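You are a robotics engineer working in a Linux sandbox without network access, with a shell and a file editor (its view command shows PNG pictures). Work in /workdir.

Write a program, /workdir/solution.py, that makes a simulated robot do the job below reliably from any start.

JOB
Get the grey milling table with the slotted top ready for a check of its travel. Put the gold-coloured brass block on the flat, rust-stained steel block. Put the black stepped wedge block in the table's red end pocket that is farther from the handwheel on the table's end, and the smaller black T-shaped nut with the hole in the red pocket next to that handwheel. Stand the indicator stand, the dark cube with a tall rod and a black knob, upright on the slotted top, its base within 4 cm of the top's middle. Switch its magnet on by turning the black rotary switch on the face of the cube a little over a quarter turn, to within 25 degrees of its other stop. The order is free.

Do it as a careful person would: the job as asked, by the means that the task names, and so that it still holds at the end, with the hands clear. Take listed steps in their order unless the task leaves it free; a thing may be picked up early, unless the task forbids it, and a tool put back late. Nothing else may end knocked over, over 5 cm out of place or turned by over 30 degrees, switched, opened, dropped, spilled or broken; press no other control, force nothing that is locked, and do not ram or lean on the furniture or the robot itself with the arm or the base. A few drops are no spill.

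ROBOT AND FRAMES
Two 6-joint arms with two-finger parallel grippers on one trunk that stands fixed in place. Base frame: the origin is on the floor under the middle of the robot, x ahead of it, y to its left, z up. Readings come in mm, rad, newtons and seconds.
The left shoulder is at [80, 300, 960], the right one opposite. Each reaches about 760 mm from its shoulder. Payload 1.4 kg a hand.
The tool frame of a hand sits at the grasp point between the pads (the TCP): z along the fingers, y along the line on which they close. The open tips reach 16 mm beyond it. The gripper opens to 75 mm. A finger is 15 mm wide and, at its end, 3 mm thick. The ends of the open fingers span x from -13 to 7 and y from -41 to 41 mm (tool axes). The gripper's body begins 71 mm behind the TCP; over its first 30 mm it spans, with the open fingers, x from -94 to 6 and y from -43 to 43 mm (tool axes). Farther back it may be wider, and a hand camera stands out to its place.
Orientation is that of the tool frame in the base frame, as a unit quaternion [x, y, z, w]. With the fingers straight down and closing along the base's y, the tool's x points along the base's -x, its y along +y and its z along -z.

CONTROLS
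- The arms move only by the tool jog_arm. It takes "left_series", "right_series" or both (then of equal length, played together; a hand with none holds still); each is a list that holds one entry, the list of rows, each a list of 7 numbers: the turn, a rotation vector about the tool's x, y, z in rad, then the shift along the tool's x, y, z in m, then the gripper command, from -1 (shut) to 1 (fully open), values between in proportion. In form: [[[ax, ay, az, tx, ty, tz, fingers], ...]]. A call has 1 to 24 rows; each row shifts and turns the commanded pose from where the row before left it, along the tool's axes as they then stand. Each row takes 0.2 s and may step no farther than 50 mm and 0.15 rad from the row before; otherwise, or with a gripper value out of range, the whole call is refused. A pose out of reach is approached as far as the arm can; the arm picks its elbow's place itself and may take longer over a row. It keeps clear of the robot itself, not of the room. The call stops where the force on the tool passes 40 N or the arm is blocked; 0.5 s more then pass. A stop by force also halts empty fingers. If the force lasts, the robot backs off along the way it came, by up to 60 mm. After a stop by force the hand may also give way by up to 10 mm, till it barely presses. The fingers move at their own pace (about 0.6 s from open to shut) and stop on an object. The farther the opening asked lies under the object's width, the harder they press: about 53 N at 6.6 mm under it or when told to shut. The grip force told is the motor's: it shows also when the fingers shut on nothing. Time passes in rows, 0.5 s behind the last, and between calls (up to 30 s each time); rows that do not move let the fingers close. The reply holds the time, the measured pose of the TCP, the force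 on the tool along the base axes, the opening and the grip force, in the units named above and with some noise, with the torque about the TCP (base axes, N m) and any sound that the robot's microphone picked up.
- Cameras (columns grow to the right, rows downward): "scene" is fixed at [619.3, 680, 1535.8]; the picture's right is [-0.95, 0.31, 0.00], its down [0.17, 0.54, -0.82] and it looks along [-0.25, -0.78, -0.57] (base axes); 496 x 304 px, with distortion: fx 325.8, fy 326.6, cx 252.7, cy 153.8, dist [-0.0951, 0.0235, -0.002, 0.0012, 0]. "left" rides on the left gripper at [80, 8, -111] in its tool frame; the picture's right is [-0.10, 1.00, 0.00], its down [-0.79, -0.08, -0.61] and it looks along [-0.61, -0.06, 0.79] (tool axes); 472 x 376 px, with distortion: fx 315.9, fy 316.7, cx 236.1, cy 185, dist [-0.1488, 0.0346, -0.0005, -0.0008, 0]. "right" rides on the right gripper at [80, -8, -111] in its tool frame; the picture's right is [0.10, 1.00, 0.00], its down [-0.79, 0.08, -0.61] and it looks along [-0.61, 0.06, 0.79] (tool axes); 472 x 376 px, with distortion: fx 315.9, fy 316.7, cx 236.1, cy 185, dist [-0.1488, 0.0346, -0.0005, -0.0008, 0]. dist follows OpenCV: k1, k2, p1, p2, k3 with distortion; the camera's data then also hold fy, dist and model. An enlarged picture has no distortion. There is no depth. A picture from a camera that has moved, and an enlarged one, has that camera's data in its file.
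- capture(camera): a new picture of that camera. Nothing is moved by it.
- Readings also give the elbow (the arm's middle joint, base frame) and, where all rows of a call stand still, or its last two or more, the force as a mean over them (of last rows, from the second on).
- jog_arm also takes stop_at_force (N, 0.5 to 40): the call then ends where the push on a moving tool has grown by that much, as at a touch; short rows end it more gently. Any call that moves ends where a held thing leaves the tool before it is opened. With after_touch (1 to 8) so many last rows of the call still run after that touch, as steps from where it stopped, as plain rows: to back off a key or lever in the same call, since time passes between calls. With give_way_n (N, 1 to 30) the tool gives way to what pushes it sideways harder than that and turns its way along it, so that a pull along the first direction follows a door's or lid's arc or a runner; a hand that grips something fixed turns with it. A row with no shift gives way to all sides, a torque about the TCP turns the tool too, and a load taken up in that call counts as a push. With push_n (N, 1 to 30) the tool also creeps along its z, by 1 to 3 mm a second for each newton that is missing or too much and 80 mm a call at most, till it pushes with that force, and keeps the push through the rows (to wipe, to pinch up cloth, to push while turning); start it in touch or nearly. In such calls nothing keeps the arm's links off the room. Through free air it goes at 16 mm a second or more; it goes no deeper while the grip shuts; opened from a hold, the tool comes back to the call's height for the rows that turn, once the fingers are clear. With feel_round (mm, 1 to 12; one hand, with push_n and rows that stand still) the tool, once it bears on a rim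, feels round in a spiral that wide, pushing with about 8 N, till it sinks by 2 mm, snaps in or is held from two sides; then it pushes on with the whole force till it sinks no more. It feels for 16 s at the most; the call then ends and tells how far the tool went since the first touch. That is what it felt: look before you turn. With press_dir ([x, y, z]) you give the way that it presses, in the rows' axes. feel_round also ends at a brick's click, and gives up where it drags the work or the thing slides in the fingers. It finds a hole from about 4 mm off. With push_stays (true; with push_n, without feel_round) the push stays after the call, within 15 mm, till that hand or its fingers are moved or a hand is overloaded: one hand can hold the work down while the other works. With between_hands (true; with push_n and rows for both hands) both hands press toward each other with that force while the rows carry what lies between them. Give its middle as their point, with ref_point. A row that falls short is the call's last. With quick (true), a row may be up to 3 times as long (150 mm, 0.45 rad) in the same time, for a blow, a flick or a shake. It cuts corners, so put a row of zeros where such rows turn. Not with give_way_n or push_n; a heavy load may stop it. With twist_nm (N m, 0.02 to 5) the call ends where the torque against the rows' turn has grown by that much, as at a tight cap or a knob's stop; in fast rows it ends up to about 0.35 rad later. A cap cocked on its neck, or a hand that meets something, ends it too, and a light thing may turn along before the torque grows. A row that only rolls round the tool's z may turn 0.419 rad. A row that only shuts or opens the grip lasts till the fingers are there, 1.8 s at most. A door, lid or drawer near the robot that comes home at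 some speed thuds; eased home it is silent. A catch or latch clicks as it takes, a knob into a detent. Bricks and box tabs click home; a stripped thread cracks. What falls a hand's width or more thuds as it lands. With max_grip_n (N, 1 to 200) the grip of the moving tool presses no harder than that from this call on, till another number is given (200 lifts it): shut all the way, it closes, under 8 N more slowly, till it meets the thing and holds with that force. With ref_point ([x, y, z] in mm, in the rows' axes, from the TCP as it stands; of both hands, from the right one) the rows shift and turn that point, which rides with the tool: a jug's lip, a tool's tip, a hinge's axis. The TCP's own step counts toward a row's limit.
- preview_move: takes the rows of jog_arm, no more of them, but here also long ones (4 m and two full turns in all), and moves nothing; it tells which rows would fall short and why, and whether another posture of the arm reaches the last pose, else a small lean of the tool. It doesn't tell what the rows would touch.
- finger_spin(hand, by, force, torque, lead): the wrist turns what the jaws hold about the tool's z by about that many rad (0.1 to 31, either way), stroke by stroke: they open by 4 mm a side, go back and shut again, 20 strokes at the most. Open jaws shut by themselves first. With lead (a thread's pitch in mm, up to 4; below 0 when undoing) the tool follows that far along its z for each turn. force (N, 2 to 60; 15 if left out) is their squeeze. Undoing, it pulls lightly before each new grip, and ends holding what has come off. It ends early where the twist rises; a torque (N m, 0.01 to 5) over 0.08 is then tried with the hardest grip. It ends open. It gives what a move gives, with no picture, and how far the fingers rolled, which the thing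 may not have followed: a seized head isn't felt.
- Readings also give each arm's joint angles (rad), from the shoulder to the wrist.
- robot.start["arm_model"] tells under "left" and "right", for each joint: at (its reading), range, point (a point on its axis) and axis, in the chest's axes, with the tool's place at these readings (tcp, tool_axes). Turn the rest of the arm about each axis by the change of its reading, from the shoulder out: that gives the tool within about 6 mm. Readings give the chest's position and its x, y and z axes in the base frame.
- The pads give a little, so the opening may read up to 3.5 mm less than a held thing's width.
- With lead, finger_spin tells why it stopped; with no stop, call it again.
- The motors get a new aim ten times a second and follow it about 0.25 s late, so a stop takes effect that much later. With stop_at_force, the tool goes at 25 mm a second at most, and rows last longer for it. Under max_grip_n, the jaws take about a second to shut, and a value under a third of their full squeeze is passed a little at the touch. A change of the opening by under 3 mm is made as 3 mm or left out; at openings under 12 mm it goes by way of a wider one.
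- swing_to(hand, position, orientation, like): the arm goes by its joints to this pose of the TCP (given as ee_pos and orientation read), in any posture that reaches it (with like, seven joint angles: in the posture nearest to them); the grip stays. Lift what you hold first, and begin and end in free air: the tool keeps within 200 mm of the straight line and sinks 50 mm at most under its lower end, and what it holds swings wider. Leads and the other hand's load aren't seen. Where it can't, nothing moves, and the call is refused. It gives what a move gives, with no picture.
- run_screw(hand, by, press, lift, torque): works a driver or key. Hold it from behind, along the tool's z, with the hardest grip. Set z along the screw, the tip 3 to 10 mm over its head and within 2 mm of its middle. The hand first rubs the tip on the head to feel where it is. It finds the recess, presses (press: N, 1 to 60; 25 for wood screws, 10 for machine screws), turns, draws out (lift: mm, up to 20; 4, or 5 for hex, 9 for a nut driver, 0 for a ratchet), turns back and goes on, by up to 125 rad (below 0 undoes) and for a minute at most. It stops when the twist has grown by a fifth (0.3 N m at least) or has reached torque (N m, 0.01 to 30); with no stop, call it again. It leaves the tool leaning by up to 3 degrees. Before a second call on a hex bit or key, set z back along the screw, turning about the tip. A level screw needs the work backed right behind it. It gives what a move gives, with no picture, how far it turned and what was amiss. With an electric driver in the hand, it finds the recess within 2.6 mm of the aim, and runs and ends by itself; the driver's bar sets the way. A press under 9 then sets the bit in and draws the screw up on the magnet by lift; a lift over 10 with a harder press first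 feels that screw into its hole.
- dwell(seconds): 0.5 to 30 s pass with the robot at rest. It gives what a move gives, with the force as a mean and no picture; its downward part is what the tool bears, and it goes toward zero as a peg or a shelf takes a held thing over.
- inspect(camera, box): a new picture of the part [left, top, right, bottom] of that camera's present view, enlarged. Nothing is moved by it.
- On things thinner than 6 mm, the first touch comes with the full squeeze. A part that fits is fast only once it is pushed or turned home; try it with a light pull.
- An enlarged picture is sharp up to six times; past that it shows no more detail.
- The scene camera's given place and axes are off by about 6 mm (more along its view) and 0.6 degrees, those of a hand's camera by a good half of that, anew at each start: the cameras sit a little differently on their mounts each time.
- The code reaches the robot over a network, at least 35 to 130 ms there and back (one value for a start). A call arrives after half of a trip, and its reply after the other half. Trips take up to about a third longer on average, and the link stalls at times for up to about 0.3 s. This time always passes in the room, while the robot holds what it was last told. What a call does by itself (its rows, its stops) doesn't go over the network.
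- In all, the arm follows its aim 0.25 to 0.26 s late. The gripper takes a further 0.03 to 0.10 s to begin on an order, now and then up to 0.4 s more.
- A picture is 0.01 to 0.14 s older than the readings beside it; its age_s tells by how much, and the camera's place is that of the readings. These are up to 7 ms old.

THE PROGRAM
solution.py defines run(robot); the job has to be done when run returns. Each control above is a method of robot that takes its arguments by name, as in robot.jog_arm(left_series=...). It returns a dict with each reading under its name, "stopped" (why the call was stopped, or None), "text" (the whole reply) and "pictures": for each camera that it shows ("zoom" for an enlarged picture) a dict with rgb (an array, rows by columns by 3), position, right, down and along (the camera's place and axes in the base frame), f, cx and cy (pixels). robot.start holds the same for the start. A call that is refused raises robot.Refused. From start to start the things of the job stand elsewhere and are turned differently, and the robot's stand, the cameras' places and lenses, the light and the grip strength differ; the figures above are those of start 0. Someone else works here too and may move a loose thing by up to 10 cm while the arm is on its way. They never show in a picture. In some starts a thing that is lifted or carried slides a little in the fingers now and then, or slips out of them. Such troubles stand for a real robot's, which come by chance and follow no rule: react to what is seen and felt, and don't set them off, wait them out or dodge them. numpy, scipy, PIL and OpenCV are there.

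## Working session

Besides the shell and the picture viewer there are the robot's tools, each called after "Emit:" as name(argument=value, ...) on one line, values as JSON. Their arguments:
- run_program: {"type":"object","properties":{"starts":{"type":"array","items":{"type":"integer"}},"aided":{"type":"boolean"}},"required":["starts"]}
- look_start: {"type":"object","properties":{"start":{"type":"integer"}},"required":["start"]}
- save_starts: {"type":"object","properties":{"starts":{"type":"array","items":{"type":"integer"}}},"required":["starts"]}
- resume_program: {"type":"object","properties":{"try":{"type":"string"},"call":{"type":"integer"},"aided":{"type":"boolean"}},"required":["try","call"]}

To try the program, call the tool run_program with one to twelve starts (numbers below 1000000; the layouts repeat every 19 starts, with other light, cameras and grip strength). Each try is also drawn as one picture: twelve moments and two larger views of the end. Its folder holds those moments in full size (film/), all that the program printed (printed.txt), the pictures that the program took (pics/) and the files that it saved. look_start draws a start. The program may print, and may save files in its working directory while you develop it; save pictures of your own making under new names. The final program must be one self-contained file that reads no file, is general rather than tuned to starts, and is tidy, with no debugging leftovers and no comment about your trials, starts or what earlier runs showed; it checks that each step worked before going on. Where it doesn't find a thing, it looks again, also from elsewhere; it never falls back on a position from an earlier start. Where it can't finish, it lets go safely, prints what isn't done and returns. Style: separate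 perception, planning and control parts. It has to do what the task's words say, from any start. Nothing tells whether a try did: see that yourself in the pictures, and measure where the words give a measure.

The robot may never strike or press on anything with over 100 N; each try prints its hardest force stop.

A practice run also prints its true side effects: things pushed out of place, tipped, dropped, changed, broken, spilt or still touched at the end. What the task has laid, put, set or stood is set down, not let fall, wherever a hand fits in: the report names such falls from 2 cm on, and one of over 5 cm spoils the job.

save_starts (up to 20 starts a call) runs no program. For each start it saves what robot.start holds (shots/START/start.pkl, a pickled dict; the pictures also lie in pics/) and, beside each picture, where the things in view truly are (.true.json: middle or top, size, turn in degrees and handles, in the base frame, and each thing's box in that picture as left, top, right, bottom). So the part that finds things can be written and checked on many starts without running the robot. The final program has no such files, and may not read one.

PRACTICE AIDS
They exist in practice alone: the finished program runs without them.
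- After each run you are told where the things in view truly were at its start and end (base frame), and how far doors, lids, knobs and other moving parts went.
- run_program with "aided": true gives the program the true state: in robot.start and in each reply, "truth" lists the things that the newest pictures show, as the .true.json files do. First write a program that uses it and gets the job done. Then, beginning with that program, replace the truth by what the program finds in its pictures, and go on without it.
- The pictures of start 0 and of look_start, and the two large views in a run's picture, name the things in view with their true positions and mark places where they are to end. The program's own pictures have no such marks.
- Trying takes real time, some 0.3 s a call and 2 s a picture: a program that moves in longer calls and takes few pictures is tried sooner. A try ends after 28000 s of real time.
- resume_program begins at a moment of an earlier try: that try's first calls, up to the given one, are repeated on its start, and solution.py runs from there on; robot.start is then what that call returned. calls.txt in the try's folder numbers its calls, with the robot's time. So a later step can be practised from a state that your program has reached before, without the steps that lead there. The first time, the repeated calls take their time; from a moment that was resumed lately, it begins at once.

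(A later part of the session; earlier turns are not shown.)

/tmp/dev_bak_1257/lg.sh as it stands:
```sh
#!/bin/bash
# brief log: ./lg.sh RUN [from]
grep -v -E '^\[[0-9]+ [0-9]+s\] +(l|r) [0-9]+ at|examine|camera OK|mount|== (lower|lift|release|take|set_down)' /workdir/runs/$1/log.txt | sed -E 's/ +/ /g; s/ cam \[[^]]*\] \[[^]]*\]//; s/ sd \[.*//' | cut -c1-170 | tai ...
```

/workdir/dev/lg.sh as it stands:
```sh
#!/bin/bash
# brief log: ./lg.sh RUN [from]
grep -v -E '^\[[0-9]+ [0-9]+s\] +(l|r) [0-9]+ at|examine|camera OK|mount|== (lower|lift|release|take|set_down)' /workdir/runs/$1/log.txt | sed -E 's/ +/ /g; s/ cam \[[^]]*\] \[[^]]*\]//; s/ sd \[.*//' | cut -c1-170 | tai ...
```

Emit:
run_program(starts=[242,261,233,236,243,240])

```text
start 242: the program ran to its end; ended at 332 s after 150 calls; force stops 0; side effects: none; picture: runs/029_start242/film.png
truly, at the start (base frame, mm): brass block middle [571.0, -67.0, 990.0], turned -91.0 degrees; steel block middle [458.0, 107.0, 890.0], turned -102.0 degrees; step block middle [549.0, -219.0, 992.0], turned 171.0 degrees; left red pocket top [579.0, -31.0, 961.0], turned -90.0 degrees; T-slot nut middle [507.0, -274.0, 984.0], turned -37.0 degrees; right red pocket top [578.0, -419.0, 961.0], turned -90.0 degrees; magnetic indicator stand middle [685.0, 131.0, 992.0], turned 108.0 degrees; slotted table top top [578.0, -228.0, 977.0], turned -90.0 degrees; magnet switch middle [719.0, 143.0, 906.0], turned to 0.0 degrees (shut 0.0, open 100.0); front handwheel middle [411.0, -214.0, 911.0], turned to -2.5 degrees (shut 0.0, open 360.0); cross slide table middle [557.0, -220.0, 905.0], turned -90.0 degrees; saddle middle [578.0, -220.0, 931.0], slid to -0.0 (shut -25.0, open 75.0); slotted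 table middle [578.0, -237.0, 960.0], slid to -0.0 (shut -95.0, open 115.0); clamp knob middle [674.0, 158.0, 1012.0], turned to 180.0 degrees (shut 0.0, open 180.0); stand arm middle [674.0, 123.0, 985.0], turned to -0.0 degrees (shut 0.0, open 360.0); stand clamp middle [685.0, 131.0, 1012.0], slid to -0.0 (shut -10.0, open 75.0)
truly, at the end (base frame, mm): brass block middle [457.0, 108.0, 912.0], turned -11.0 degrees; steel block middle [458.0, 107.0, 890.0], turned -102.0 degrees; step block middle [531.0, -34.0, 976.0], turned -180.0 degrees; left red pocket top [579.0, -31.0, 961.0], turned -90.0 degrees; T-slot nut middle [581.0, -422.0, 968.0], turned 0.0 degrees; right red pocket top [578.0, -419.0, 961.0], turned -90.0 degrees; magnetic indicator stand middle [577.0, -222.0, 1090.0], turned -59.0 degrees; slotted table top top [578.0, -228.0, 977.0], turned -90.0 degrees; front handwheel middle [411.0, -214.0, 911.0], turned to -2.6 degrees (shut 0.0, open 360.0); front handwheel grip middle [368.0, -184.0, 898.0], turned to -1.2 degrees (shut 0.0, open 360.0); end handwheel middle [578.0, -503.0, 954.0], turned to 0.6 degrees (shut 0.0, open 360.0); end handwheel grip middle [596.0, -547.0, 927.0], turned to 0.5 degrees (shut 0.0, open 360.0)
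truly, parts that move: magnet switch turns from 0 (shut) to 100 (open) degrees: 0 at the start, 0 to 100 on the way, 100 at the end; front handwheel turns from 0 (shut) to 360 (open) degrees: -2.5 at the start, -2.6 to -2.5 on the way, -2.6 at the end; saddle slides from -25 (shut) to 75 (open) mm: -0 at the start, -0 to -0 on the way, -0 at the end; slotted table slides from -95 (shut) to 115 (open) mm: -0 at the start, -0 to -0 on the way, -0 at the end; clamp knob turns from 0 (shut) to 180 (open) degrees: 180 at the start, 180 to 180 on the way, 180 at the end; stand arm turns from 0 (shut) to 360 (open) degrees: -0 at the start, -0 to 0.1 on the way, 0.1 at the end; stand clamp slides from -10 (shut) to 75 (open) mm: -0 at the start, -0.4 to -0 on the way, -0.4 at the end; end handwheel turns from 0 (shut) to 360 (open) degrees: 0.6 at the start, 0.6 to 0.6 on the way, 0.6 at the end

start 261: the program ran to its end; ended at 711 s after 284 calls; force stops 0; side effects: none; picture: runs/029_start261/film.png
truly, at the start (base frame, mm): brass block middle [571.0, -67.0, 990.0], turned -91.0 degrees; steel block middle [458.0, 107.0, 890.0], turned -102.0 degrees; step block middle [549.0, -219.0, 992.0], turned 171.0 degrees; left red pocket top [579.0, -31.0, 961.0], turned -90.0 degrees; T-slot nut middle [507.0, -274.0, 984.0], turned -37.0 degrees; right red pocket top [578.0, -419.0, 961.0], turned -90.0 degrees; magnetic indicator stand middle [685.0, 131.0, 992.0], turned 108.0 degrees; slotted table top top [578.0, -228.0, 977.0], turned -90.0 degrees; magnet switch middle [719.0, 143.0, 906.0], turned to 0.0 degrees (shut 0.0, open 100.0); front handwheel grip middle [368.0, -184.0, 898.0], turned to -1.2 degrees (shut 0.0, open 360.0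); front handwheel middle [411.0, -214.0, 911.0], turned to -2.5 degrees (shut 0.0, open 360.0); left wing screw middle [477.0, -176.0, 946.0], turned to 0.0 degrees (shut 0.0, open 180.0); cross slide table middle [557.0, -220.0, 905.0], turned -90.0 degrees; saddle middle [578.0, -220.0, 931.0], slid to -0.0 (shut -25.0, open 75.0); slotted table middle [578.0, -237.0, 960.0], slid to -0.0 (shut -95.0, open 115.0); clamp knob middle [674.0, 158.0, 1012.0], turned to 180.0 degrees (shut 0.0, open 180.0)
truly, at the end (base frame, mm): brass block middle [457.0, 108.0, 912.0], turned -11.0 degrees; steel block middle [458.0, 107.0, 890.0], turned -102.0 degrees; step block middle [529.0, -33.0, 976.0], turned 180.0 degrees; left red pocket top [579.0, -31.0, 961.0], turned -90.0 degrees; T-slot nut middle [583.0, -420.0, 968.0], turned 0.0 degrees; right red pocket top [578.0, -419.0, 961.0], turned -90.0 degrees; magnetic indicator stand middle [581.0, -225.0, 1090.0], turned -59.0 degrees; slotted table top top [578.0, -228.0, 977.0], turned -90.0 degrees; magnet switch middle [550.0, -243.0, 1003.0], turned to 99.4 degrees (shut 0.0, open 100.0); right wing screw middle [477.0, -266.0, 946.0], turned to 0.0 degrees (shut 0.0, open 180.0); front handwheel middle [411.0, -214.0, 911.0], turned to -2.6 degrees (shut 0.0, open 360.0); front handwheel grip middle [368.0, -184.0, 898.0], turned to -1.2 degrees (shut 0.0, open 360.0); end handwheel middle [578.0, -503.0, 954.0], turned to 0.6 degrees (shut 0.0, open 360.0); end handwheel grip middle [596.0, -547.0, 927.0], turned to 0.5 degrees (shut 0.0, open 360.0); left wing screw middle [477.0, -176.0, 946.0], turned to 0.0 degrees (shut 0.0, open 180.0)
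truly, parts that move: magnet switch turns from 0 (shut) to 100 (open) degrees: 0 at the start, 0 to 99.4 on the way, 99.4 at the end; front handwheel grip turns from 0 (shut) to 360 (open) degrees: -1.2 at the start, -1.2 to -1.2 on the way, -1.2 at the end; front handwheel turns from 0 (shut) to 360 (open) degrees: -2.5 at the start, -2.6 to -2.5 on the way, -2.6 at the end; left wing screw turns from 0 (shut) to 180 (open) degrees: 0 at the start, 0 to 0 on the way, 0 at the end; saddle slides from -25 (shut) to 75 (open) mm: -0 at the start, -0 to -0 on the way, -0 at the end; slotted table slides from -95 (shut) to 115 (open) mm: -0 at the start, -0 to -0 on the way, -0 at the end; clamp knob turns from 0 (shut) to 180 (open) degrees: 180 at the start, 180 to 180 on the way, 180 at the end; end handwheel turns from 0 (shut) to 360 (open) degrees: 0.6 at the start, 0.6 to 0.6 on the way, 0.6 at the end
Looking anew: the wedge block is not where it was.
Looking anew: the indicator stand cannot be carried there in one move.
Looking anew: a move of the left hand failed (stopped in row 6 (left hand): the held thing left the tool; the commanded pose is now the measured one).
Looking anew: a move of the right hand failed (stopped in row 4 (right hand): the held thing left the tool; the commanded pose is now the measured one).

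start 233: the program ran to its end; ended at 410 s after 170 calls; force stops 0; side effects: none; picture: runs/029_start233/film.png
truly, at the start (base frame, mm): brass block middle [600.0, 1.0, 990.0], turned 151.0 degrees; steel block middle [468.0, 202.0, 890.0], turned 175.0 degrees; step block middle [606.0, -105.0, 992.0], turned 20.0 degrees; left red pocket top [579.0, 119.0, 961.0], turned -90.0 degrees; T-slot nut middle [503.0, -192.0, 984.0], turned 108.0 degrees; right red pocket top [579.0, -269.0, 961.0], turned -90.0 degrees; magnetic indicator stand middle [523.0, 300.0, 992.0], turned -85.0 degrees; slotted table top top [579.0, -78.0, 977.0], turned -90.0 degrees; magnet switch middle [487.0, 297.0, 906.0], turned to 0.0 degrees (shut 0.0, open 100.0); stand arm middle [536.0, 305.0, 985.0], turned to -0.0 degrees (shut 0.0, open 360.0); stand clamp middle [523.0, 300.0, 1012.0], slid to -0.0 (shut -10.0, open 75.0); clamp knob middle [527.0, 271.0, 1012.0], turned to 180.0 degrees (shut 0.0, open 180.0); right wing screw middle [478.0, -116.0, 946.0], turned to 0.0 degrees (shut 0.0, open 180.0); front handwheel middle [412.0, -64.0, 911.0], turned to -2.5 degrees (shut 0.0, open 360.0); front handwheel grip middle [368.0, -34.0, 898.0], turned to -1.2 degrees (shut 0.0, open 360.0); end handwheel middle [579.0, -353.0, 954.0], turned to 0.6 degrees (shut 0.0, open 360.0)
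truly, at the end (base frame, mm): brass block middle [472.0, 203.0, 912.0], turned 175.0 degrees; steel block middle [468.0, 202.0, 890.0], turned 175.0 degrees; step block middle [532.0, 121.0, 976.0], turned 10.0 degrees; left red pocket top [579.0, 119.0, 961.0], turned -90.0 degrees; T-slot nut middle [584.0, -268.0, 968.0], turned 0.0 degrees; right red pocket top [579.0, -269.0, 961.0], turned -90.0 degrees; magnetic indicator stand middle [563.0, -67.0, 1090.0], turned -131.0 degrees; slotted table top top [579.0, -78.0, 977.0], turned -90.0 degrees; magnet switch middle [536.0, -43.0, 1003.0], turned to 99.8 degrees (shut 0.0, open 100.0); end handwheel middle [579.0, -353.0, 954.0], turned to 0.7 degrees (shut 0.0, open 360.0); clamp knob middle [546.0, -91.0, 1109.0], turned to 180.0 degrees (shut 0.0, open 180.0); right wing screw middle [478.0, -116.0, 946.0], turned to 0.0 degrees (shut 0.0, open 180.0); stand arm middle [576.0, -73.0, 1081.0], turned to 0.0 degrees (shut 0.0, open 360.0); end handwheel grip middle [596.0, -397.0, 927.0], turned to 0.4 degrees (shut 0.0, open 360.0); stand clamp middle [563.0, -67.0, 1109.0], slid to -0.5 (shut -10.0, open 75.0); slotted table middle [579.0, -87.0, 960.0], slid to -0.0 (shut -95.0, open 115.0)
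truly, parts that move: magnet switch turns from 0 (shut) to 100 (open) degrees: 0 at the start, 0 to 99.8 on the way, 99.8 at the end; stand arm turns from 0 (shut) to 360 (open) degrees: -0 at the start, -0 to -0 on the way, 0 at the end; stand clamp slides from -10 (shut) to 75 (open) mm: -0 at the start, -0.5 to -0 on the way, -0.5 at the end; clamp knob turns from 0 (shut) to 180 (open) degrees: 180 at the start, 180 to 180 on the way, 180 at the end; right wing screw turns from 0 (shut) to 180 (open) degrees: 0 at the start, 0 to 0 on the way, 0 at the end; front handwheel turns from 0 (shut) to 360 (open) degrees: -2.5 at the start, -2.6 to -2.5 on the way, -2.6 at the end; front handwheel grip turns from 0 (shut) to 360 (open) degrees: -1.2 at the start, -1.2 to -1.2 on the way, -1.2 at the end; end handwheel turns from 0 (shut) to 360 (open) degrees: 0.6 at the start, 0.6 to 0.7 on the way, 0.7 at the end

start 236: the program ran to its end; ended at 374 s after 154 calls; force stops 0; side effects: none; picture: runs/029_start236/film.png
truly, at the start (base frame, mm): brass block middle [623.0, -43.0, 990.0], turned 115.0 degrees; steel block middle [490.0, 202.0, 890.0], turned -34.0 degrees; step block middle [555.0, -171.0, 992.0], turned -16.0 degrees; left red pocket top [578.0, 20.0, 961.0], turned -90.0 degrees; T-slot nut middle [602.0, -218.0, 984.0], turned 33.0 degrees; right red pocket top [579.0, -368.0, 961.0], turned -90.0 degrees; magnetic indicator stand middle [660.0, 188.0, 992.0], turned -126.0 degrees; slotted table top top [579.0, -178.0, 977.0], turned -90.0 degrees; magnet switch middle [630.0, 209.0, 906.0], turned to 0.0 degrees (shut 0.0, open 100.0); front handwheel middle [411.0, -164.0, 911.0], turned to -2.7 degrees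 (shut 0.0, open 360.0); front handwheel grip middle [368.0, -134.0, 898.0], turned to -1.0 degrees (shut 0.0, open 360.0); right wing screw middle [478.0, -216.0, 946.0], turned to 0.0 degrees (shut 0.0, open 180.0); left wing screw middle [477.0, -125.0, 946.0], turned to 0.0 degrees (shut 0.0, open 180.0); cross slide table middle [557.0, -170.0, 905.0], turned -90.0 degrees; slotted table middle [579.0, -187.0, 960.0], slid to -0.0 (shut -95.0, open 115.0); saddle middle [578.0, -170.0, 931.0], slid to -0.0 (shut -25.0, open 75.0)
truly, at the end (base frame, mm): brass block middle [490.0, 204.0, 912.0], turned 146.0 degrees; steel block middle [490.0, 202.0, 890.0], turned -34.0 degrees; step block middle [531.0, 19.0, 976.0], turned 0.0 degrees; left red pocket top [578.0, 20.0, 961.0], turned -90.0 degrees; T-slot nut middle [582.0, -371.0, 968.0], turned -1.0 degrees; right red pocket top [579.0, -368.0, 961.0], turned -90.0 degrees; magnetic indicator stand middle [563.0, -177.0, 1090.0], turned -96.0 degrees; slotted table top top [579.0, -178.0, 977.0], turned -90.0 degrees; magnet switch middle [527.0, -173.0, 1003.0], turned to 99.9 degrees (shut 0.0, open 100.0); clamp knob middle [562.0, -206.0, 1109.0], turned to 180.0 degrees (shut 0.0, open 180.0); right wing screw middle [478.0, -216.0, 946.0], turned to 0.0 degrees (shut 0.0, open 180.0); stand clamp middle [563.0, -177.0, 1109.0], slid to -0.4 (shut -10.0, open 75.0); stand arm middle [576.0, -175.0, 1081.0], turned to 0.0 degrees (shut 0.0, open 360.0); end handwheel middle [579.0, -453.0, 954.0], turned to 0.7 degrees (shut 0.0, open 360.0); slotted table middle [579.0, -187.0, 960.0], slid to -0.0 (shut -95.0, open 115.0); front handwheel middle [411.0, -164.0, 911.0], turned to -2.9 degrees (shut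 0.0, open 360.0)
truly, parts that move: magnet switch turns from 0 (shut) to 100 (open) degrees: 0 at the start, 0 to 99.9 on the way, 99.9 at the end; front handwheel turns from 0 (shut) to 360 (open) degrees: -2.7 at the start, -2.9 to -2.7 on the way, -2.9 at the end; front handwheel grip turns from 0 (shut) to 360 (open) degrees: -1 at the start, -1 to -1 on the way, -1 at the end; right wing screw turns from 0 (shut) to 180 (open) degrees: 0 at the start, 0 to 0 on the way, 0 at the end; left wing screw turns from 0 (shut) to 180 (open) degrees: 0 at the start, 0 to 0 on the way, 0 at the end; slotted table slides from -95 (shut) to 115 (open) mm: -0 at the start, -0 to -0 on the way, -0 at the end; saddle slides from -25 (shut) to 75 (open) mm: -0 at the start, -0 to -0 on the way, -0 at the end; end handwheel turns from 0 (shut) to 360 (open) degrees: 0.6 at the start, 0.6 to 0.7 on the way, 0.7 at the end

start 243: the program ran to its end; ended at 275 s after 128 calls; force stops 0; side effects: none; picture: runs/029_start243/film.png
truly, at the start (base frame, mm): brass block middle [503.0, 52.0, 990.0], turned 96.0 degrees; steel block middle [485.0, 272.0, 890.0], turned 166.0 degrees; step block middle [555.0, -69.0, 992.0], turned 62.0 degrees; left red pocket top [529.0, 120.0, 961.0], turned -90.0 degrees; T-slot nut middle [547.0, -231.0, 984.0], turned 161.0 degrees; right red pocket top [529.0, -268.0, 961.0], turned -90.0 degrees; magnetic indicator stand middle [591.0, 382.0, 992.0], turned -43.0 degrees; slotted table top top [529.0, -78.0, 977.0], turned -90.0 degrees; magnet switch middle [567.0, 355.0, 906.0], turned to 0.0 degrees (shut 0.0, open 100.0); end handwheel middle [529.0, -353.0, 954.0], turned to 0.4 degrees (shut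 0.0, open 360.0); front handwheel middle [361.0, -64.0, 911.0], turned to -1.8 degrees (shut 0.0, open 360.0); end handwheel grip middle [546.0, -397.0, 927.0], turned to -0.0 degrees (shut 0.0, open 360.0); front handwheel grip middle [318.0, -34.0, 898.0], turned to -0.4 degrees (shut 0.0, open 360.0); cross slide table middle [507.0, -70.0, 905.0], turned -90.0 degrees; slotted table middle [529.0, -87.0, 960.0], slid to -0.0 (shut -95.0, open 115.0); stand arm middle [597.0, 394.0, 985.0], turned to -0.0 degrees (shut 0.0, open 360.0)
truly, at the end (base frame, mm): brass block middle [485.0, 273.0, 912.0], turned 91.0 degrees; steel block middle [485.0, 272.0, 890.0], turned 166.0 degrees; step block middle [530.0, 119.0, 976.0], turned 10.0 degrees; left red pocket top [529.0, 120.0, 961.0], turned -90.0 degrees; T-slot nut middle [530.0, -271.0, 968.0], turned 180.0 degrees; right red pocket top [529.0, -268.0, 961.0], turned -90.0 degrees; magnetic indicator stand middle [533.0, -75.0, 1090.0], turned -130.0 degrees; slotted table top top [529.0, -78.0, 977.0], turned -90.0 degrees; magnet switch middle [506.0, -52.0, 1003.0], turned to 99.2 degrees (shut 0.0, open 100.0); end handwheel middle [529.0, -353.0, 954.0], turned to 0.5 degrees (shut 0.0, open 360.0); end handwheel grip middle [546.0, -397.0, 927.0], turned to -0.0 degrees (shut 0.0, open 360.0); right wing screw middle [428.0, -116.0, 946.0], turned to 0.0 degrees (shut 0.0, open 180.0)
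truly, parts that move: magnet switch turns from 0 (shut) to 100 (open) degrees: 0 at the start, 0 to 99.2 on the way, 99.2 at the end; end handwheel turns from 0 (shut) to 360 (open) degrees: 0.4 at the start, 0.4 to 0.5 on the way, 0.5 at the end; front handwheel turns from 0 (shut) to 360 (open) degrees: -1.8 at the start, -1.8 to -1.8 on the way, -1.8 at the end; end handwheel grip turns from 0 (shut) to 360 (open) degrees: -0 at the start, -0 to -0 on the way, -0 at the end; front handwheel grip turns from 0 (shut) to 360 (open) degrees: -0.4 at the start, -0.4 to -0.4 on the way, -0.4 at the end; slotted table slides from -95 (shut) to 115 (open) mm: -0 at the start, -0 to -0 on the way, -0 at the end; stand arm turns from 0 (shut) to 360 (open) degrees: -0 at the start, -0 to -0 on the way, 0 at the end; saddle slides from -25 (shut) to 75 (open) mm: -0 at the start, -0 to -0 on the way, -0 at the end

start 240: the program ran to its end; ended at 288 s after 143 calls; force stops 0; side effects: none; picture: runs/029_start240/film.png
truly, at the start (base frame, mm): brass block middle [550.0, -130.0, 990.0], turned -90.0 degrees; steel block middle [480.0, 70.0, 890.0], turned -90.0 degrees; step block middle [550.0, -230.0, 992.0], turned -88.0 degrees; left red pocket top [579.0, -30.0, 961.0], turned -90.0 degrees; T-slot nut middle [550.0, -320.0, 984.0], turned -90.0 degrees; right red pocket top [578.0, -418.0, 961.0], turned -90.0 degrees; magnetic indicator stand middle [600.0, 130.0, 992.0], turned -90.0 degrees; slotted table top top [579.0, -228.0, 977.0], turned -90.0 degrees; magnet switch middle [564.0, 129.0, 906.0], turned to 0.0 degrees (shut 0.0, open 100.0); front handwheel grip middle [368.0, -184.0, 898.0], turned to -0.3 degrees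 (shut 0.0, open 360.0); front handwheel middle [411.0, -214.0, 911.0], turned to -1.4 degrees (shut 0.0, open 360.0); right wing screw middle [477.0, -266.0, 946.0], turned to 0.0 degrees (shut 0.0, open 180.0); cross slide table middle [557.0, -220.0, 905.0], turned -90.0 degrees; saddle middle [578.0, -220.0, 931.0], slid to -0.0 (shut -25.0, open 75.0); stand arm middle [613.0, 134.0, 985.0], turned to -0.0 degrees (shut 0.0, open 360.0); slotted table middle [579.0, -237.0, 960.0], slid to -0.0 (shut -95.0, open 115.0)
truly, at the end (base frame, mm): brass block middle [480.0, 71.0, 912.0], turned -30.0 degrees; steel block middle [480.0, 70.0, 890.0], turned -90.0 degrees; step block middle [527.0, -29.0, 976.0], turned -21.0 degrees; left red pocket top [579.0, -30.0, 961.0], turned -90.0 degrees; T-slot nut middle [581.0, -422.0, 968.0], turned 1.0 degrees; right red pocket top [578.0, -418.0, 961.0], turned -90.0 degrees; magnetic indicator stand middle [578.0, -227.0, 1090.0], turned -100.0 degrees; slotted table top top [579.0, -228.0, 977.0], turned -90.0 degrees; magnet switch middle [543.0, -221.0, 1003.0], turned to 98.2 degrees (shut 0.0, open 100.0); right wing screw middle [477.0, -266.0, 946.0], turned to 0.0 degrees (shut 0.0, open 180.0); end handwheel middle [578.0, -503.0, 954.0], turned to 0.5 degrees (shut 0.0, open 360.0); end handwheel grip middle [596.0, -547.0, 927.0], turned to -0.0 degrees (shut 0.0, open 360.0); left wing screw middle [477.0, -175.0, 946.0], turned to 0.0 degrees (shut 0.0, open 180.0)
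truly, parts that move: magnet switch turns from 0 (shut) to 100 (open) degrees: 0 at the start, 0 to 98.2 on the way, 98.2 at the end; front handwheel grip turns from 0 (shut) to 360 (open) degrees: -0.3 at the start, -0.3 to -0.3 on the way, -0.3 at the end; front handwheel turns from 0 (shut) to 360 (open) degrees: -1.4 at the start, -1.5 to -1.4 on the way, -1.5 at the end; right wing screw turns from 0 (shut) to 180 (open) degrees: 0 at the start, 0 to 0 on the way, 0 at the end; saddle slides from -25 (shut) to 75 (open) mm: -0 at the start, -0 to -0 on the way, -0 at the end; stand arm turns from 0 (shut) to 360 (open) degrees: -0 at the start, -0 to -0 on the way, -0 at the end; slotted table slides from -95 (shut) to 115 (open) mm: -0 at the start, -0 to -0 on the way, -0 at the end; end handwheel turns from 0 (shut) to 360 (open) degrees: 0.4 at the start, 0.4 to 0.5 on the way, 0.5 at the end
```

```bash
cd /workdir/dev; ./lg.sh 029_start261 | grep -n -v -E 'thing (T-nut|brass|steel)|load ' | cut -c1-260 | sed -n 8,120p
```

```text
12:[47 300s] FAILURE Failure the wedge block is not where it was
13:[61 348s] survey [('indic', (106, 356, -97, 109)), ('steel', (-121, 331, -97, 78)), ('brass', (-8, 158, 0, 89)), ('wedge', (-15, -62, 0, 171)), ('T-nut', (5, -196, -16, 1
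14:[61 349s] plan wedge block right cost 6.9 width 25 low 2.5 skew 0 tilt 45 head -10 to [-48. 192. -16.] 180 goal
15:[63 362s] thing wedge block 0.80 (0.80) 191 moved [-0.9 0.3 -0.6] [ 0. 0. -0.3] 
16:[65 370s] thing wedge block 0.86 (0.86) 212 moved [ 1.1 -1.1 0.6] [ 0. 0. -0.2] 
18:[80 427s] thing wedge block 0.79 (0.79) 145 moved [-0.5 -0.6 -0.2] [0. 0. 0.] 
19:[80 429s] plan brass block right cost 5.1 width 25 low 2.5 skew 0 tilt 45 head -25 to [-120.9 331. -77.3] 168 goal
23:[95 472s] camera NO 0.00 0 [0. 0. 0.] [0. 0. 0.]
25:[101 491s] camera NO 0.00 0 [0. 0. 0.] [0. 0. 0.]
27:[101 495s] rows 20
28:[101 495s] plan indicator stand left cost 11.9 width 12 low 2.5 skew 0 tilt 95 head 35 to [ 0. 130. 0.] 20 stop
29:[101 495s] == calibrate
30:[108 530s] rows 20
31:[108 530s] plan indicator stand left cost 13.6 width 12 low 2.5 skew 0 tilt 95 head 45 to [ 0. 130. 0.] 20 stop
32:[110 539s] camera NO 0.00 0 [0. 0. 0.] [0. 0. 0.]
33:[110 539s] thing indicator stand 0.82 (0.82) 166 moved [ 1. 0. -0.] [ 0. 0. -1.2] 
34:[113 544s] camera NO 0.00 0 [0. 0. 0.] [0. 0. 0.]
35:[113 545s] thing indicator stand 0.82 (0.82) 242 moved [ 0.7 -0.3 0.1] [ 0. 0. -1.1] 
36:[115 549s] == heave
37:[115 551s] rows 21
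38:[115 551s] unreachable [0.26, 0.23, 0.22, 0.21, 0.12, 0.19, 0.23, 0.26, 0.26, 0.25, 0.24, 0.21, 0.17, 0.11, 0.01, -0.02, 0.05, 0.2, 0.21, 0.22, 0.23, 0.24]
39:[115 551s] FAILURE Failure the indicator stand cannot be carried there in one move
40:[116 554s] == let_go
41:[127 583s] survey [('indic', (106, 356, -97, 108)), ('steel', (-121, 331, -97, 78)), ('brass', (-121, 332, -77, 169)), ('wedge', (-49, 191, -16, 180)), ('T-nut', (5, -195
42:[127 586s] rows 19
43:[127 586s] plan indicator stand left cost 15.9 width 12 low 2.5 skew 0 tilt 95 head 34 to [ 0. 130. 0.] 40 stop
44:[130 601s] camera NO 0.00 0 [0. 0. 0.] [0. 0. 0.]
45:[130 601s] thing indicator stand 0.83 (0.83) 151 moved [ 0.3 0.5 -0. ] [ 0. 0. -0.2] 
46:[132 605s] camera NO 0.00 0 [0. 0. 0.] [0. 0. 0.]
47:[132 605s] thing indicator stand 0.80 (0.80) 244 moved [ 0.2 -0.1 -0. ] [ 0. 0. -0.4] 
48:[134 610s] == heave
49:[134 611s] rows 20
50:[135 628s] STOPPED stopped in row 6 (left hand): the held thing left the tool; the commanded pose is now the measured one
51:[136 629s] FAILURE Failure a move of the left hand failed (stopped in row 6 (left hand): the held thing left the tool; the commanded pose is now the measured one)
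52:[151 708s] == look_over
53:[158 748s] camera NO 0.29 455 [-1. 0. 0.9] [-0.1 -0.1 -0.2]
54:[160 759s] camera NO 0.95 24 [-0.5 -0.2 0.6] [-0.3 -0. -0.2]
55:[177 869s] == look_over
56:[179 875s] camera NO 0.00 0 [0. 0. 0.] [0. 0. 0.]
57:[181 890s] camera NO 0.00 0 [0. 0. 0.] [0. 0. 0.]
58:[191 942s] survey [('indic', (101, 362, -97, 109)), ('steel', (-121, 331, -97, 78)), ('brass', (-121, 332, -77, 169)), ('wedge', (-49, 191, -16, 180)), ('T-nut', (5, -195
59:[191 945s] rows 19
60:[191 945s] plan indicator stand left cost 16.2 width 12 low 2.5 skew 0 tilt 95 head 35 to [ 0. 130. 0.] 40 stop
61:[195 965s] camera NO 0.00 0 [0. 0. 0.] [0. 0. 0.]
62:[195 965s] thing indicator stand 0.83 (0.83) 151 moved [ 0.4 0.4 -0. ] [ 0. 0. -0.3] 
63:[197 970s] camera NO 0.00 0 [0. 0. 0.] [0. 0. 0.]
64:[197 971s] thing indicator stand 0.77 (0.77) 238 moved [ 0.2 -0.1 0. ] [ 0. 0. -0.4] 
65:[199 974s] == heave
66:[199 975s] rows 20
67:[209 1059s] survey [('indic', (-5, 128, 0, 42)), ('steel', (-121, 331, -97, 78)), ('brass', (-121, 332, -77, 169)), ('wedge', (-49, 191, -16, 180)), ('T-nut', (5, -195, -
68:[209 1060s] rows 20
69:[209 1060s] plan indicator stand right cost 5.3 width 12 low 2.5 skew 0 tilt 85 head 41 to [ 0. -4. 0.] -60 goal
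70:[212 1072s] camera NO 0.00 0 [0. 0. 0.] [0. 0. 0.]
71:[212 1073s] thing indicator stand 0.77 (0.77) 131 moved [-0.8 0.4 -0. ] [ 0. 0. -0.] 
72:[214 1077s] camera NO 0.00 0 [0. 0. 0.] [0. 0. 0.]
73:[214 1078s] thing indicator stand 0.77 (0.77) 211 moved [ 0.2 -0.2 -0.1] [ 0. 0. -0.4] 
74:[218 1086s] == heave
75:[218 1087s] rows 20
76:[219 1100s] STOPPED stopped in row 4 (right hand): the held thing left the tool; the commanded pose is now the measured one
77:[220 1101s] FAILURE Failure a move of the right hand failed (stopped in row 4 (right hand): the held thing left the tool; the commanded pose is now the measured one)
78:[235 1192s] survey [('indic', (-8, 127, 0, 42)), ('steel', (-121, 331, -97, 78)), ('brass', (-121, 332, -77, 169)), ('wedge', (-49, 191, -16, 180)), ('T-nut', (5, -195, -
79:[235 1193s] rows 20
80:[235 1193s] plan indicator stand right cost 5.3 width 12 low 2.5 skew 0 tilt 85 head 41 to [ 0. -4. 0.] -60 goal
81:[238 1205s] camera NO 0.00 0 [0. 0. 0.] [0. 0. 0.]
82:[238 1205s] thing indicator stand 0.86 (0.86) 127 moved [-0. 0.1 0. ] [0. 0. 0.2] 
83:[240 1209s] camera NO 0.00 0 [0. 0. 0.] [0. 0. 0.]
84:[240 1210s] thing indicator stand 0.79 (0.79) 187 moved [-0.1 0.7 -0.1] [0. 0. 0.2] 
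85:[244 1217s] == heave
86:[244 1217s] rows 20
87:[260 1304s] == look_over
88:[262 1318s] survey [('indic', (3, 0, 0, -59)), ('steel', (-121, 331, -97, 78)), ('brass', (-121, 332, -77, 169)), ('wedge', (-49, 191, -16, 180)), ('T-nut', (4, -195, -16
89:[262 1318s] == turn_switch
90:[264 1326s] thing indicator stand 0.80 (0.80) 227 moved [-0.1 0.1 -0.9] [0. 0. 0.3] 
91:[264 1326s] switch -3 [-0.1 0.1 -0.4] 0.67 truth None
92:[266 1332s] thing indicator stand 0.74 (0.74) 229 moved [-0.2 -0.5 -0.2] [ 0. 0. -0.2] 
93:[266 1332s] switch -5 [ 0.2 -0.3 -0.3] 0.67 truth None
94:[274 1354s] SOUND ['heard: click']
95:[278 1362s] thing indicator stand 0.84 (0.84) 149 moved [-0.5 -0.7 0.2] [0. 0. 0.1] 
96:[278 1363s] switch 103 [ 0.2 -0.4 0.5] 0.74 truth None
97:[284 1386s] survey [('indic', (3, 0, 0, -59)), ('steel', (-121, 331, -97, 78)), ('brass', (-121, 332, -77, 169)), ('wedge', (-49, 191, -16, 180)), ('T-nut', (4, -195, -16
98:[284 1386s] end
```

```bash
cd /workdir/runs/029_start261; awk -F'[][ ]' '$2>=135 && $2<=192' log.txt | grep -v -E '\] +(l|r) [0-9]+ at' | cut -c1-150; echo ...; awk -F'[][ ]' '$2>=219 && $2<=262' log.txt | grep -E 'examine|==' | cut -c1-150
```

```text
[135 628s] STOPPED stopped in row 6 (left hand): the held thing left the tool; the commanded pose is now the measured one
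[136 629s] FAILURE Failure a move of the left hand failed (stopped in row 6 (left hand): the held thing left the tool; the commanded pose is now the m
[140 641s]   examine steel block 0.89 [-120.9  331.   -97.3] 
[141 643s]   examine brass block 0.42 [-121.5  332.6  -77.1] 
[142 644s]   examine wedge block 0.81 [-49.5 191.1 -16. ] 
[143 646s]   examine T-nut 0.93 [   4.6 -195.5  -16. ] 
[151 708s]   examine indicator stand 0.64 [101.5 362.1 -97.1] 
[151 708s] == look_over
[154 717s]   camera OK 0.92 231 [1.  0.6 1.8] [-0.4 -0.2  0.2] sd [2.1 2.2 2.9] [0.4 0.4 0.4]
[156 732s]   camera OK 0.85 226 [-0.7 -0.1 -0.1] [-0.3 -0.1 -0.2] sd [1.9 2.4 2. ] [0.3 0.3 0.3]
[158 748s]   camera NO 0.29 455 [-1.   0.   0.9] [-0.1 -0.1 -0.2] sd [2.2 1.9 1.9] [0.4 0.4 0.4]
[160 759s]   camera NO 0.95 24 [-0.5 -0.2  0.6] [-0.3 -0.  -0.2] sd [2.  2.  1.8] [0.4 0.4 0.4]
[163 781s]   camera OK 0.96 471 [-0.7 -1.1  0.3] [ 0.1 -0.1 -0.1] sd [1.5 1.6 1.6] [0.3 0.3 0.3]
[165 792s]   camera OK 0.96 716 [ 0.7 -0.7  0.1] [-0.  -0.1  0. ] sd [1.1 1.2 1.2] [0.2 0.2 0.2]
[167 812s]   camera OK 0.97 398 [ 0.6 -0.6  0.2] [ 0. -0. -0.] sd [1.3 1.4 1.4] [0.3 0.3 0.3]
[176 866s]   examine indicator stand 0.44 [130.  -67.7 -97. ] 
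[177 869s]   examine indicator stand 0.36 [112.6 148.8 -97. ] 
[177 869s] == look_over
[179 875s]   camera NO 0.00 0 [0. 0. 0.] [0. 0. 0.] sd [2.1 2.7 2.2] [0.5 0.4 0.4]
[181 890s]   camera NO 0.00 0 [0. 0. 0.] [0. 0. 0.] sd [2.4 2.3 2.1] [0.5 0.4 0.4]
[185 911s]   camera OK 0.97 245 [ 0.6 -0.   1. ] [ 0.1 -0.3  0. ] sd [1.3 1.5 1.4] [0.3 0.3 0.3]
[187 922s]   camera OK 0.97 323 [ 0.1  0.9 -0.1] [ 0.1 -0.1  0.2] sd [1.4 1.6 1.5] [0.3 0.3 0.3]
[189 933s]   camera OK 0.95 677 [ 0.  -0.3 -0.3] [-0.  -0.1 -0.3] sd [1.3 1.5 1.5] [0.3 0.3 0.3]
[191 940s]   camera OK 0.96 617 [-0.   1.2 -0.2] [0.  0.1 0.3] sd [1.4 1.5 1.5] [0.3 0.3 0.3]
[191 942s] survey [('indic', (101, 362, -97, 109)), ('steel', (-121, 331, -97, 78)), ('brass', (-121, 332, -77, 169)), ('wedge', (-49, 191, -16, 180))
[191 945s]   rows 19
[191 945s] plan indicator stand left cost 16.2 width 12 low 2.5 skew 0 tilt 95 head 35 to [  0. 130.   0.] 40 stop
[191 945s] == take
...
[224 1114s]   examine steel block 0.89 [-120.9  331.   -97.3] 
[225 1116s]   examine brass block 0.42 [-121.5  332.6  -77.1] 
[226 1118s]   examine wedge block 0.81 [-49.4 191.1 -16. ] 
[227 1119s]   examine T-nut 0.93 [   4.6 -195.5  -16. ] 
[235 1192s]   examine indicator stand 0.76 [ -7.9 127.2   0.1] 
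[235 1193s] == take
[244 1217s] == heave
[245 1256s] == release
[250 1272s]   examine indicator stand 0.73 [ 2.9  0.1 -0.1] 
[251 1275s]   examine steel block 0.89 [-120.9  331.   -97.3] 
[252 1276s]   examine brass block 0.42 [-121.5  332.6  -77.1] 
[253 1278s]   examine wedge block 0.81 [-49.4 191.1 -16. ] 
[254 1280s]   examine T-nut 0.51 [   3.9 -186.   -16. ] 
[260 1304s] == look_over
[262 1318s] == turn_switch
```

```bash
cd /workdir/runs; for d in 0[12]*_start*; do f=$d/log.txt; [ -f $f ] || continue; s=$(grep -h 'FAILURE' $f | sed -E 's/^\[[0-9]+ [0-9]+s\] FAILURE //; s/Failure //; s/the //; s/a move of (the )?//' | cut -c1-48 | sort | uniq -c | awk '{$1=$1; print}' | tr '\n' ';'); echo "$d: $s"; done | cut -c1-230 | tail -62
```

```text
010_start4: 1 Missing T-nut is not where it was;1 Stopped right hand stopped in row 6 (right hand);
010_start6: 2 Missing indicator stand is not where it was;
011_start4: 1 Missing wedge block is not where it was;1 Stopped left hand stopped in row 7 (left hand):;1 Stopped right hand stopped in row 6 (right hand);1 Stopped right hand stopped in row 9 (right hand);
011_start6: 2 Stopped left hand stopped in row 1 (left hand):;1 Stopped left hand stopped in row 2 (left hand):;1 Stopped left hand stopped in row 7 (left hand):;
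016_start4: 
016_start6: 
017_start11: 
017_start14: 1 wedge block is not where it was;
017_start3: 1 indicator stand is not where it was;3 there is no free path;
017_start9: 3 T-nut is not where it was;3 no open step can be worked on;
018_start19: 
018_start2: 2 right hand failed (stopped in row 5 (right hand);
018_start28: 
018_start3: 3 there is no free path;
019_start24: 6 wedge block is not where it was;
019_start27: 1 T-nut is not where it was;1 left hand failed (stopped in row 16 (left hand):;
019_start29: 1 indicator stand is not where it was;
019_start32: 
019_start34: 1 brass block does not go all the way down;12 there is no room for brass block;
019_start35: 
020_start43: 
020_start46: 1 right hand failed (stopped in row 5 (right hand);1 wedge block is not where it was;
020_start47: 1 brass block is not where it was;
020_start49: 4 Moved wedge block has moved;1 right hand failed (stopped in row 4 (right hand);
020_start52: 1 indicator stand cannot be carried there in one m;
020_start53: 1 T-nut is not where it was;2 a pose is out of right hand's reach;1 left hand failed (stopped in row 4 (left hand):;
021_start11: 1 a pose is out of left hand's reach;
021_start5: 1 a pose is out of left hand's reach;
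022_start11: 
023_start114: 5 T-nut is not where it was;
023_start115: 
023_start116: 
023_start117: 6 wedge block is not where it was;
023_start118: 2 Moved wedge block has moved;1 wedge block is not where it was;
023_start120: 
024_start121: 
024_start124: 1 Moved T-nut has moved;1 T-nut is not where it was;
024_start126: 1 wedge block is not where it was;
024_start127: 
024_start130: 
024_start131: 
024_start132: 9 jaws do not hold the switch;1 right hand failed (stopped in row 7 (right hand);
027_start132: 1 Moved T-nut has moved;1 T-nut is not where it was;1 right hand failed (stopped in row 8 (right hand);
029_start233: 
029_start236: 
029_start240: 
029_start242: 
029_start243: 
029_start261: 1 indicator stand cannot be carried there in one m;1 left hand failed (stopped in row 6 (left hand):;1 right hand failed (stopped in row 4 (right hand);1 wedge block is not where it was;
```

```bash
cd /workdir/dev; cat u48.py; cat u42.py; grep -n "def is_upright" -A4 p0_geom.py; sed -n 108,135p p5_find.py
```

```text
from u42 import *
def rest_of(thing,tip,sunk=0):
    c=thing.shape.corners@turn(tip).T; low,high=c.min(0),c.max(0); return pose(-np.r_[(low+high)[:2]/2,low[2]+sunk],turn(tip))
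ims=[]
for run,state,items in (('027_start132',[(21,354,-97,-90),(-99,294,-97,90),(-29,94,0,91),(-28,-6,0,-88),None],[(n,(-52,-41)) for n in ('d029_thing','d045_thing','d048_thing','z036','z041')]),
   ('023_start114',[(22,355,-97,-89),(-99,294,-97,90),(-29,95,0,91),(-28,-6,0,-87),None],[(n,(-53,-148)) for n in ('d045_cam','d049_thing','z035')])):
  sc=scene_at(run,state); nut=sc.nut
  rests=nut.rests+[rest_of(nut,X*s*53*DEG,8) for s in (1,-1)]+[rest_of(nut,X*s*115*DEG) for s in (1,-1)]
  for n,xy in items:
    v,d=load(run,n); cam=v.pose; S=[]
    for rest in rests:
        v.pose=cam; S.append(best_sighting(sc,v,nut,[rest],sc.area(*xy,0,12,12)))
    print(run,n,' | '.join('%.2f %s'%(s.quality,'' if s.frame is None else '%.0f'%(yaw_of(s.frame@inverse(s.rest))/DEG)) for s in S))
    b=max(S,key=lambda s:s.quality); v.pose=cam
    c=(v.project(place(sc.table,(*xy,5)))*3).astype(int)
    if b.frame is not None:
        im=np.pad(draw(v,[(nut.shape,b.frame)],3,1.5),((100,100),(100,100),(0,0)))[max(c[1],0):max(c[1],0)+200,max(c[0],0):max(c[0],0)+200]
        if im.shape==(200,200,3): ims.append(im)
cv2.imwrite('../v/a.png',np.hstack(ims))
from lib import *
def scene_at(run,state):
    sc=Scene(None); t=pickle.load(open(f'../runs/{run}/table.pkl','rb')); sc.table=t['table']
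    for th,s in zip(sc.things,state):
        if s: th.frame=sc.table@level_pose(*s[:3],0)@level_pose(0,0,0,s[3]*DEG-yaw_of(sc.table)); th.rest=np.eye(4)
    return sc
def load(run,n):
    d=pickle.load(open(f'../runs/{run}/{n}.pkl','rb')); v=View(d['pic']); v.pose=d['pose']; return v,d
def show(sc,s): return '%.2f %s %.0f'%(s.quality,place(inverse(sc.table),s.frame[:3,3]).round(),yaw_of(s.frame@inverse(s.rest))/DEG) if s.frame is not None else '-'
if __name__=='__main__':
  run='023_start114'; sc=scene_at(run,[(22,355,-97,-89),(-99,294,-97,90),(-29,95,0,91),(-28,-6,0,-87),None]); nut=sc.nut; ims=[]
  for n,xy in (('d045_cam',(-56,-149)),('d047_thing',(-56,-149)),('d049_thing',(-56,-149)),('d063_thing',(-19,-131)),('d065_thing',(-19,-131)),('d081_thing',(-19,-131)),('z036',(-56,-149)),('z071',(-19,-131))):
    v,d=load(run,n); cam=v.pose; out=[]
    for rest in nut.rests:
        v.pose=cam; s=best_sighting(sc,v,nut,[rest],sc.area(*xy,0,15,15)); out.append(show(sc,s))
    print(n,out)
    c=v.project(place(sc.table,(*xy,7))).astype(int); ims.append(cv2.resize(np.pad(v.rgb[...,::-1],((50,50),(50,50),(0,0)))[c[1]:c[1]+100,c[0]:c[0]+100],None,fx=2,fy=2,interpolation=cv2.INTER_CUBIC))
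  cv2.imwrite('../v/a.png',np.hstack([i for i in ims if i.shape==(200,200,3)][-4:]))
84:def is_upright(frame):
85-    return frame[2, 2] > 0.9
86-
87-
88-def wrap(angle, period=2 * np.pi):
        if all(np.linalg.norm(change[:3]) > 12 or np.linalg.norm(change[3:]) > 25 * DEG for change in changes):
            chosen.append(guess)
    return chosen[:count]


def sighting_of(scene, view, thing, frame, rest, support):
    """Its quality is the support of the edges, lessened where the colour is wrong or not enough is in view."""
    points = place(frame, thing.filling)
    seen = view.sees(points, scene.blockers(thing), -0.5)
    if not seen.any():
        return NOTHING
    colours = lookup(view.smooth, view.project(points[seen])) * scene.tint(frame @ inverse(rest))
    return Sighting(frame, rest, support * min(thing.colour(colours).mean() / 0.9, 1) * min(seen.mean() / 0.3, 1))


def table_edges(view, table):
    """The pixels and normals of the table's own edges."""
    pixels, normals = [], []
    for shape in (TABLE_RIMS, TABLE_BORDER):
        outline = outline_of(view, shape, table, 2.0)
        pixels.append(view.project(place(table, outline.points)))
        normals.append(outline.normals)
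    return np.vstack(pixels), np.vstack(normals)


def turned_round(sighting):
    frame = sighting.frame @ inverse(sighting.rest) @ level_pose(0, 0, 0, np.pi) @ sighting.rest
    return Sighting(frame, sighting.rest, 0.0)
```

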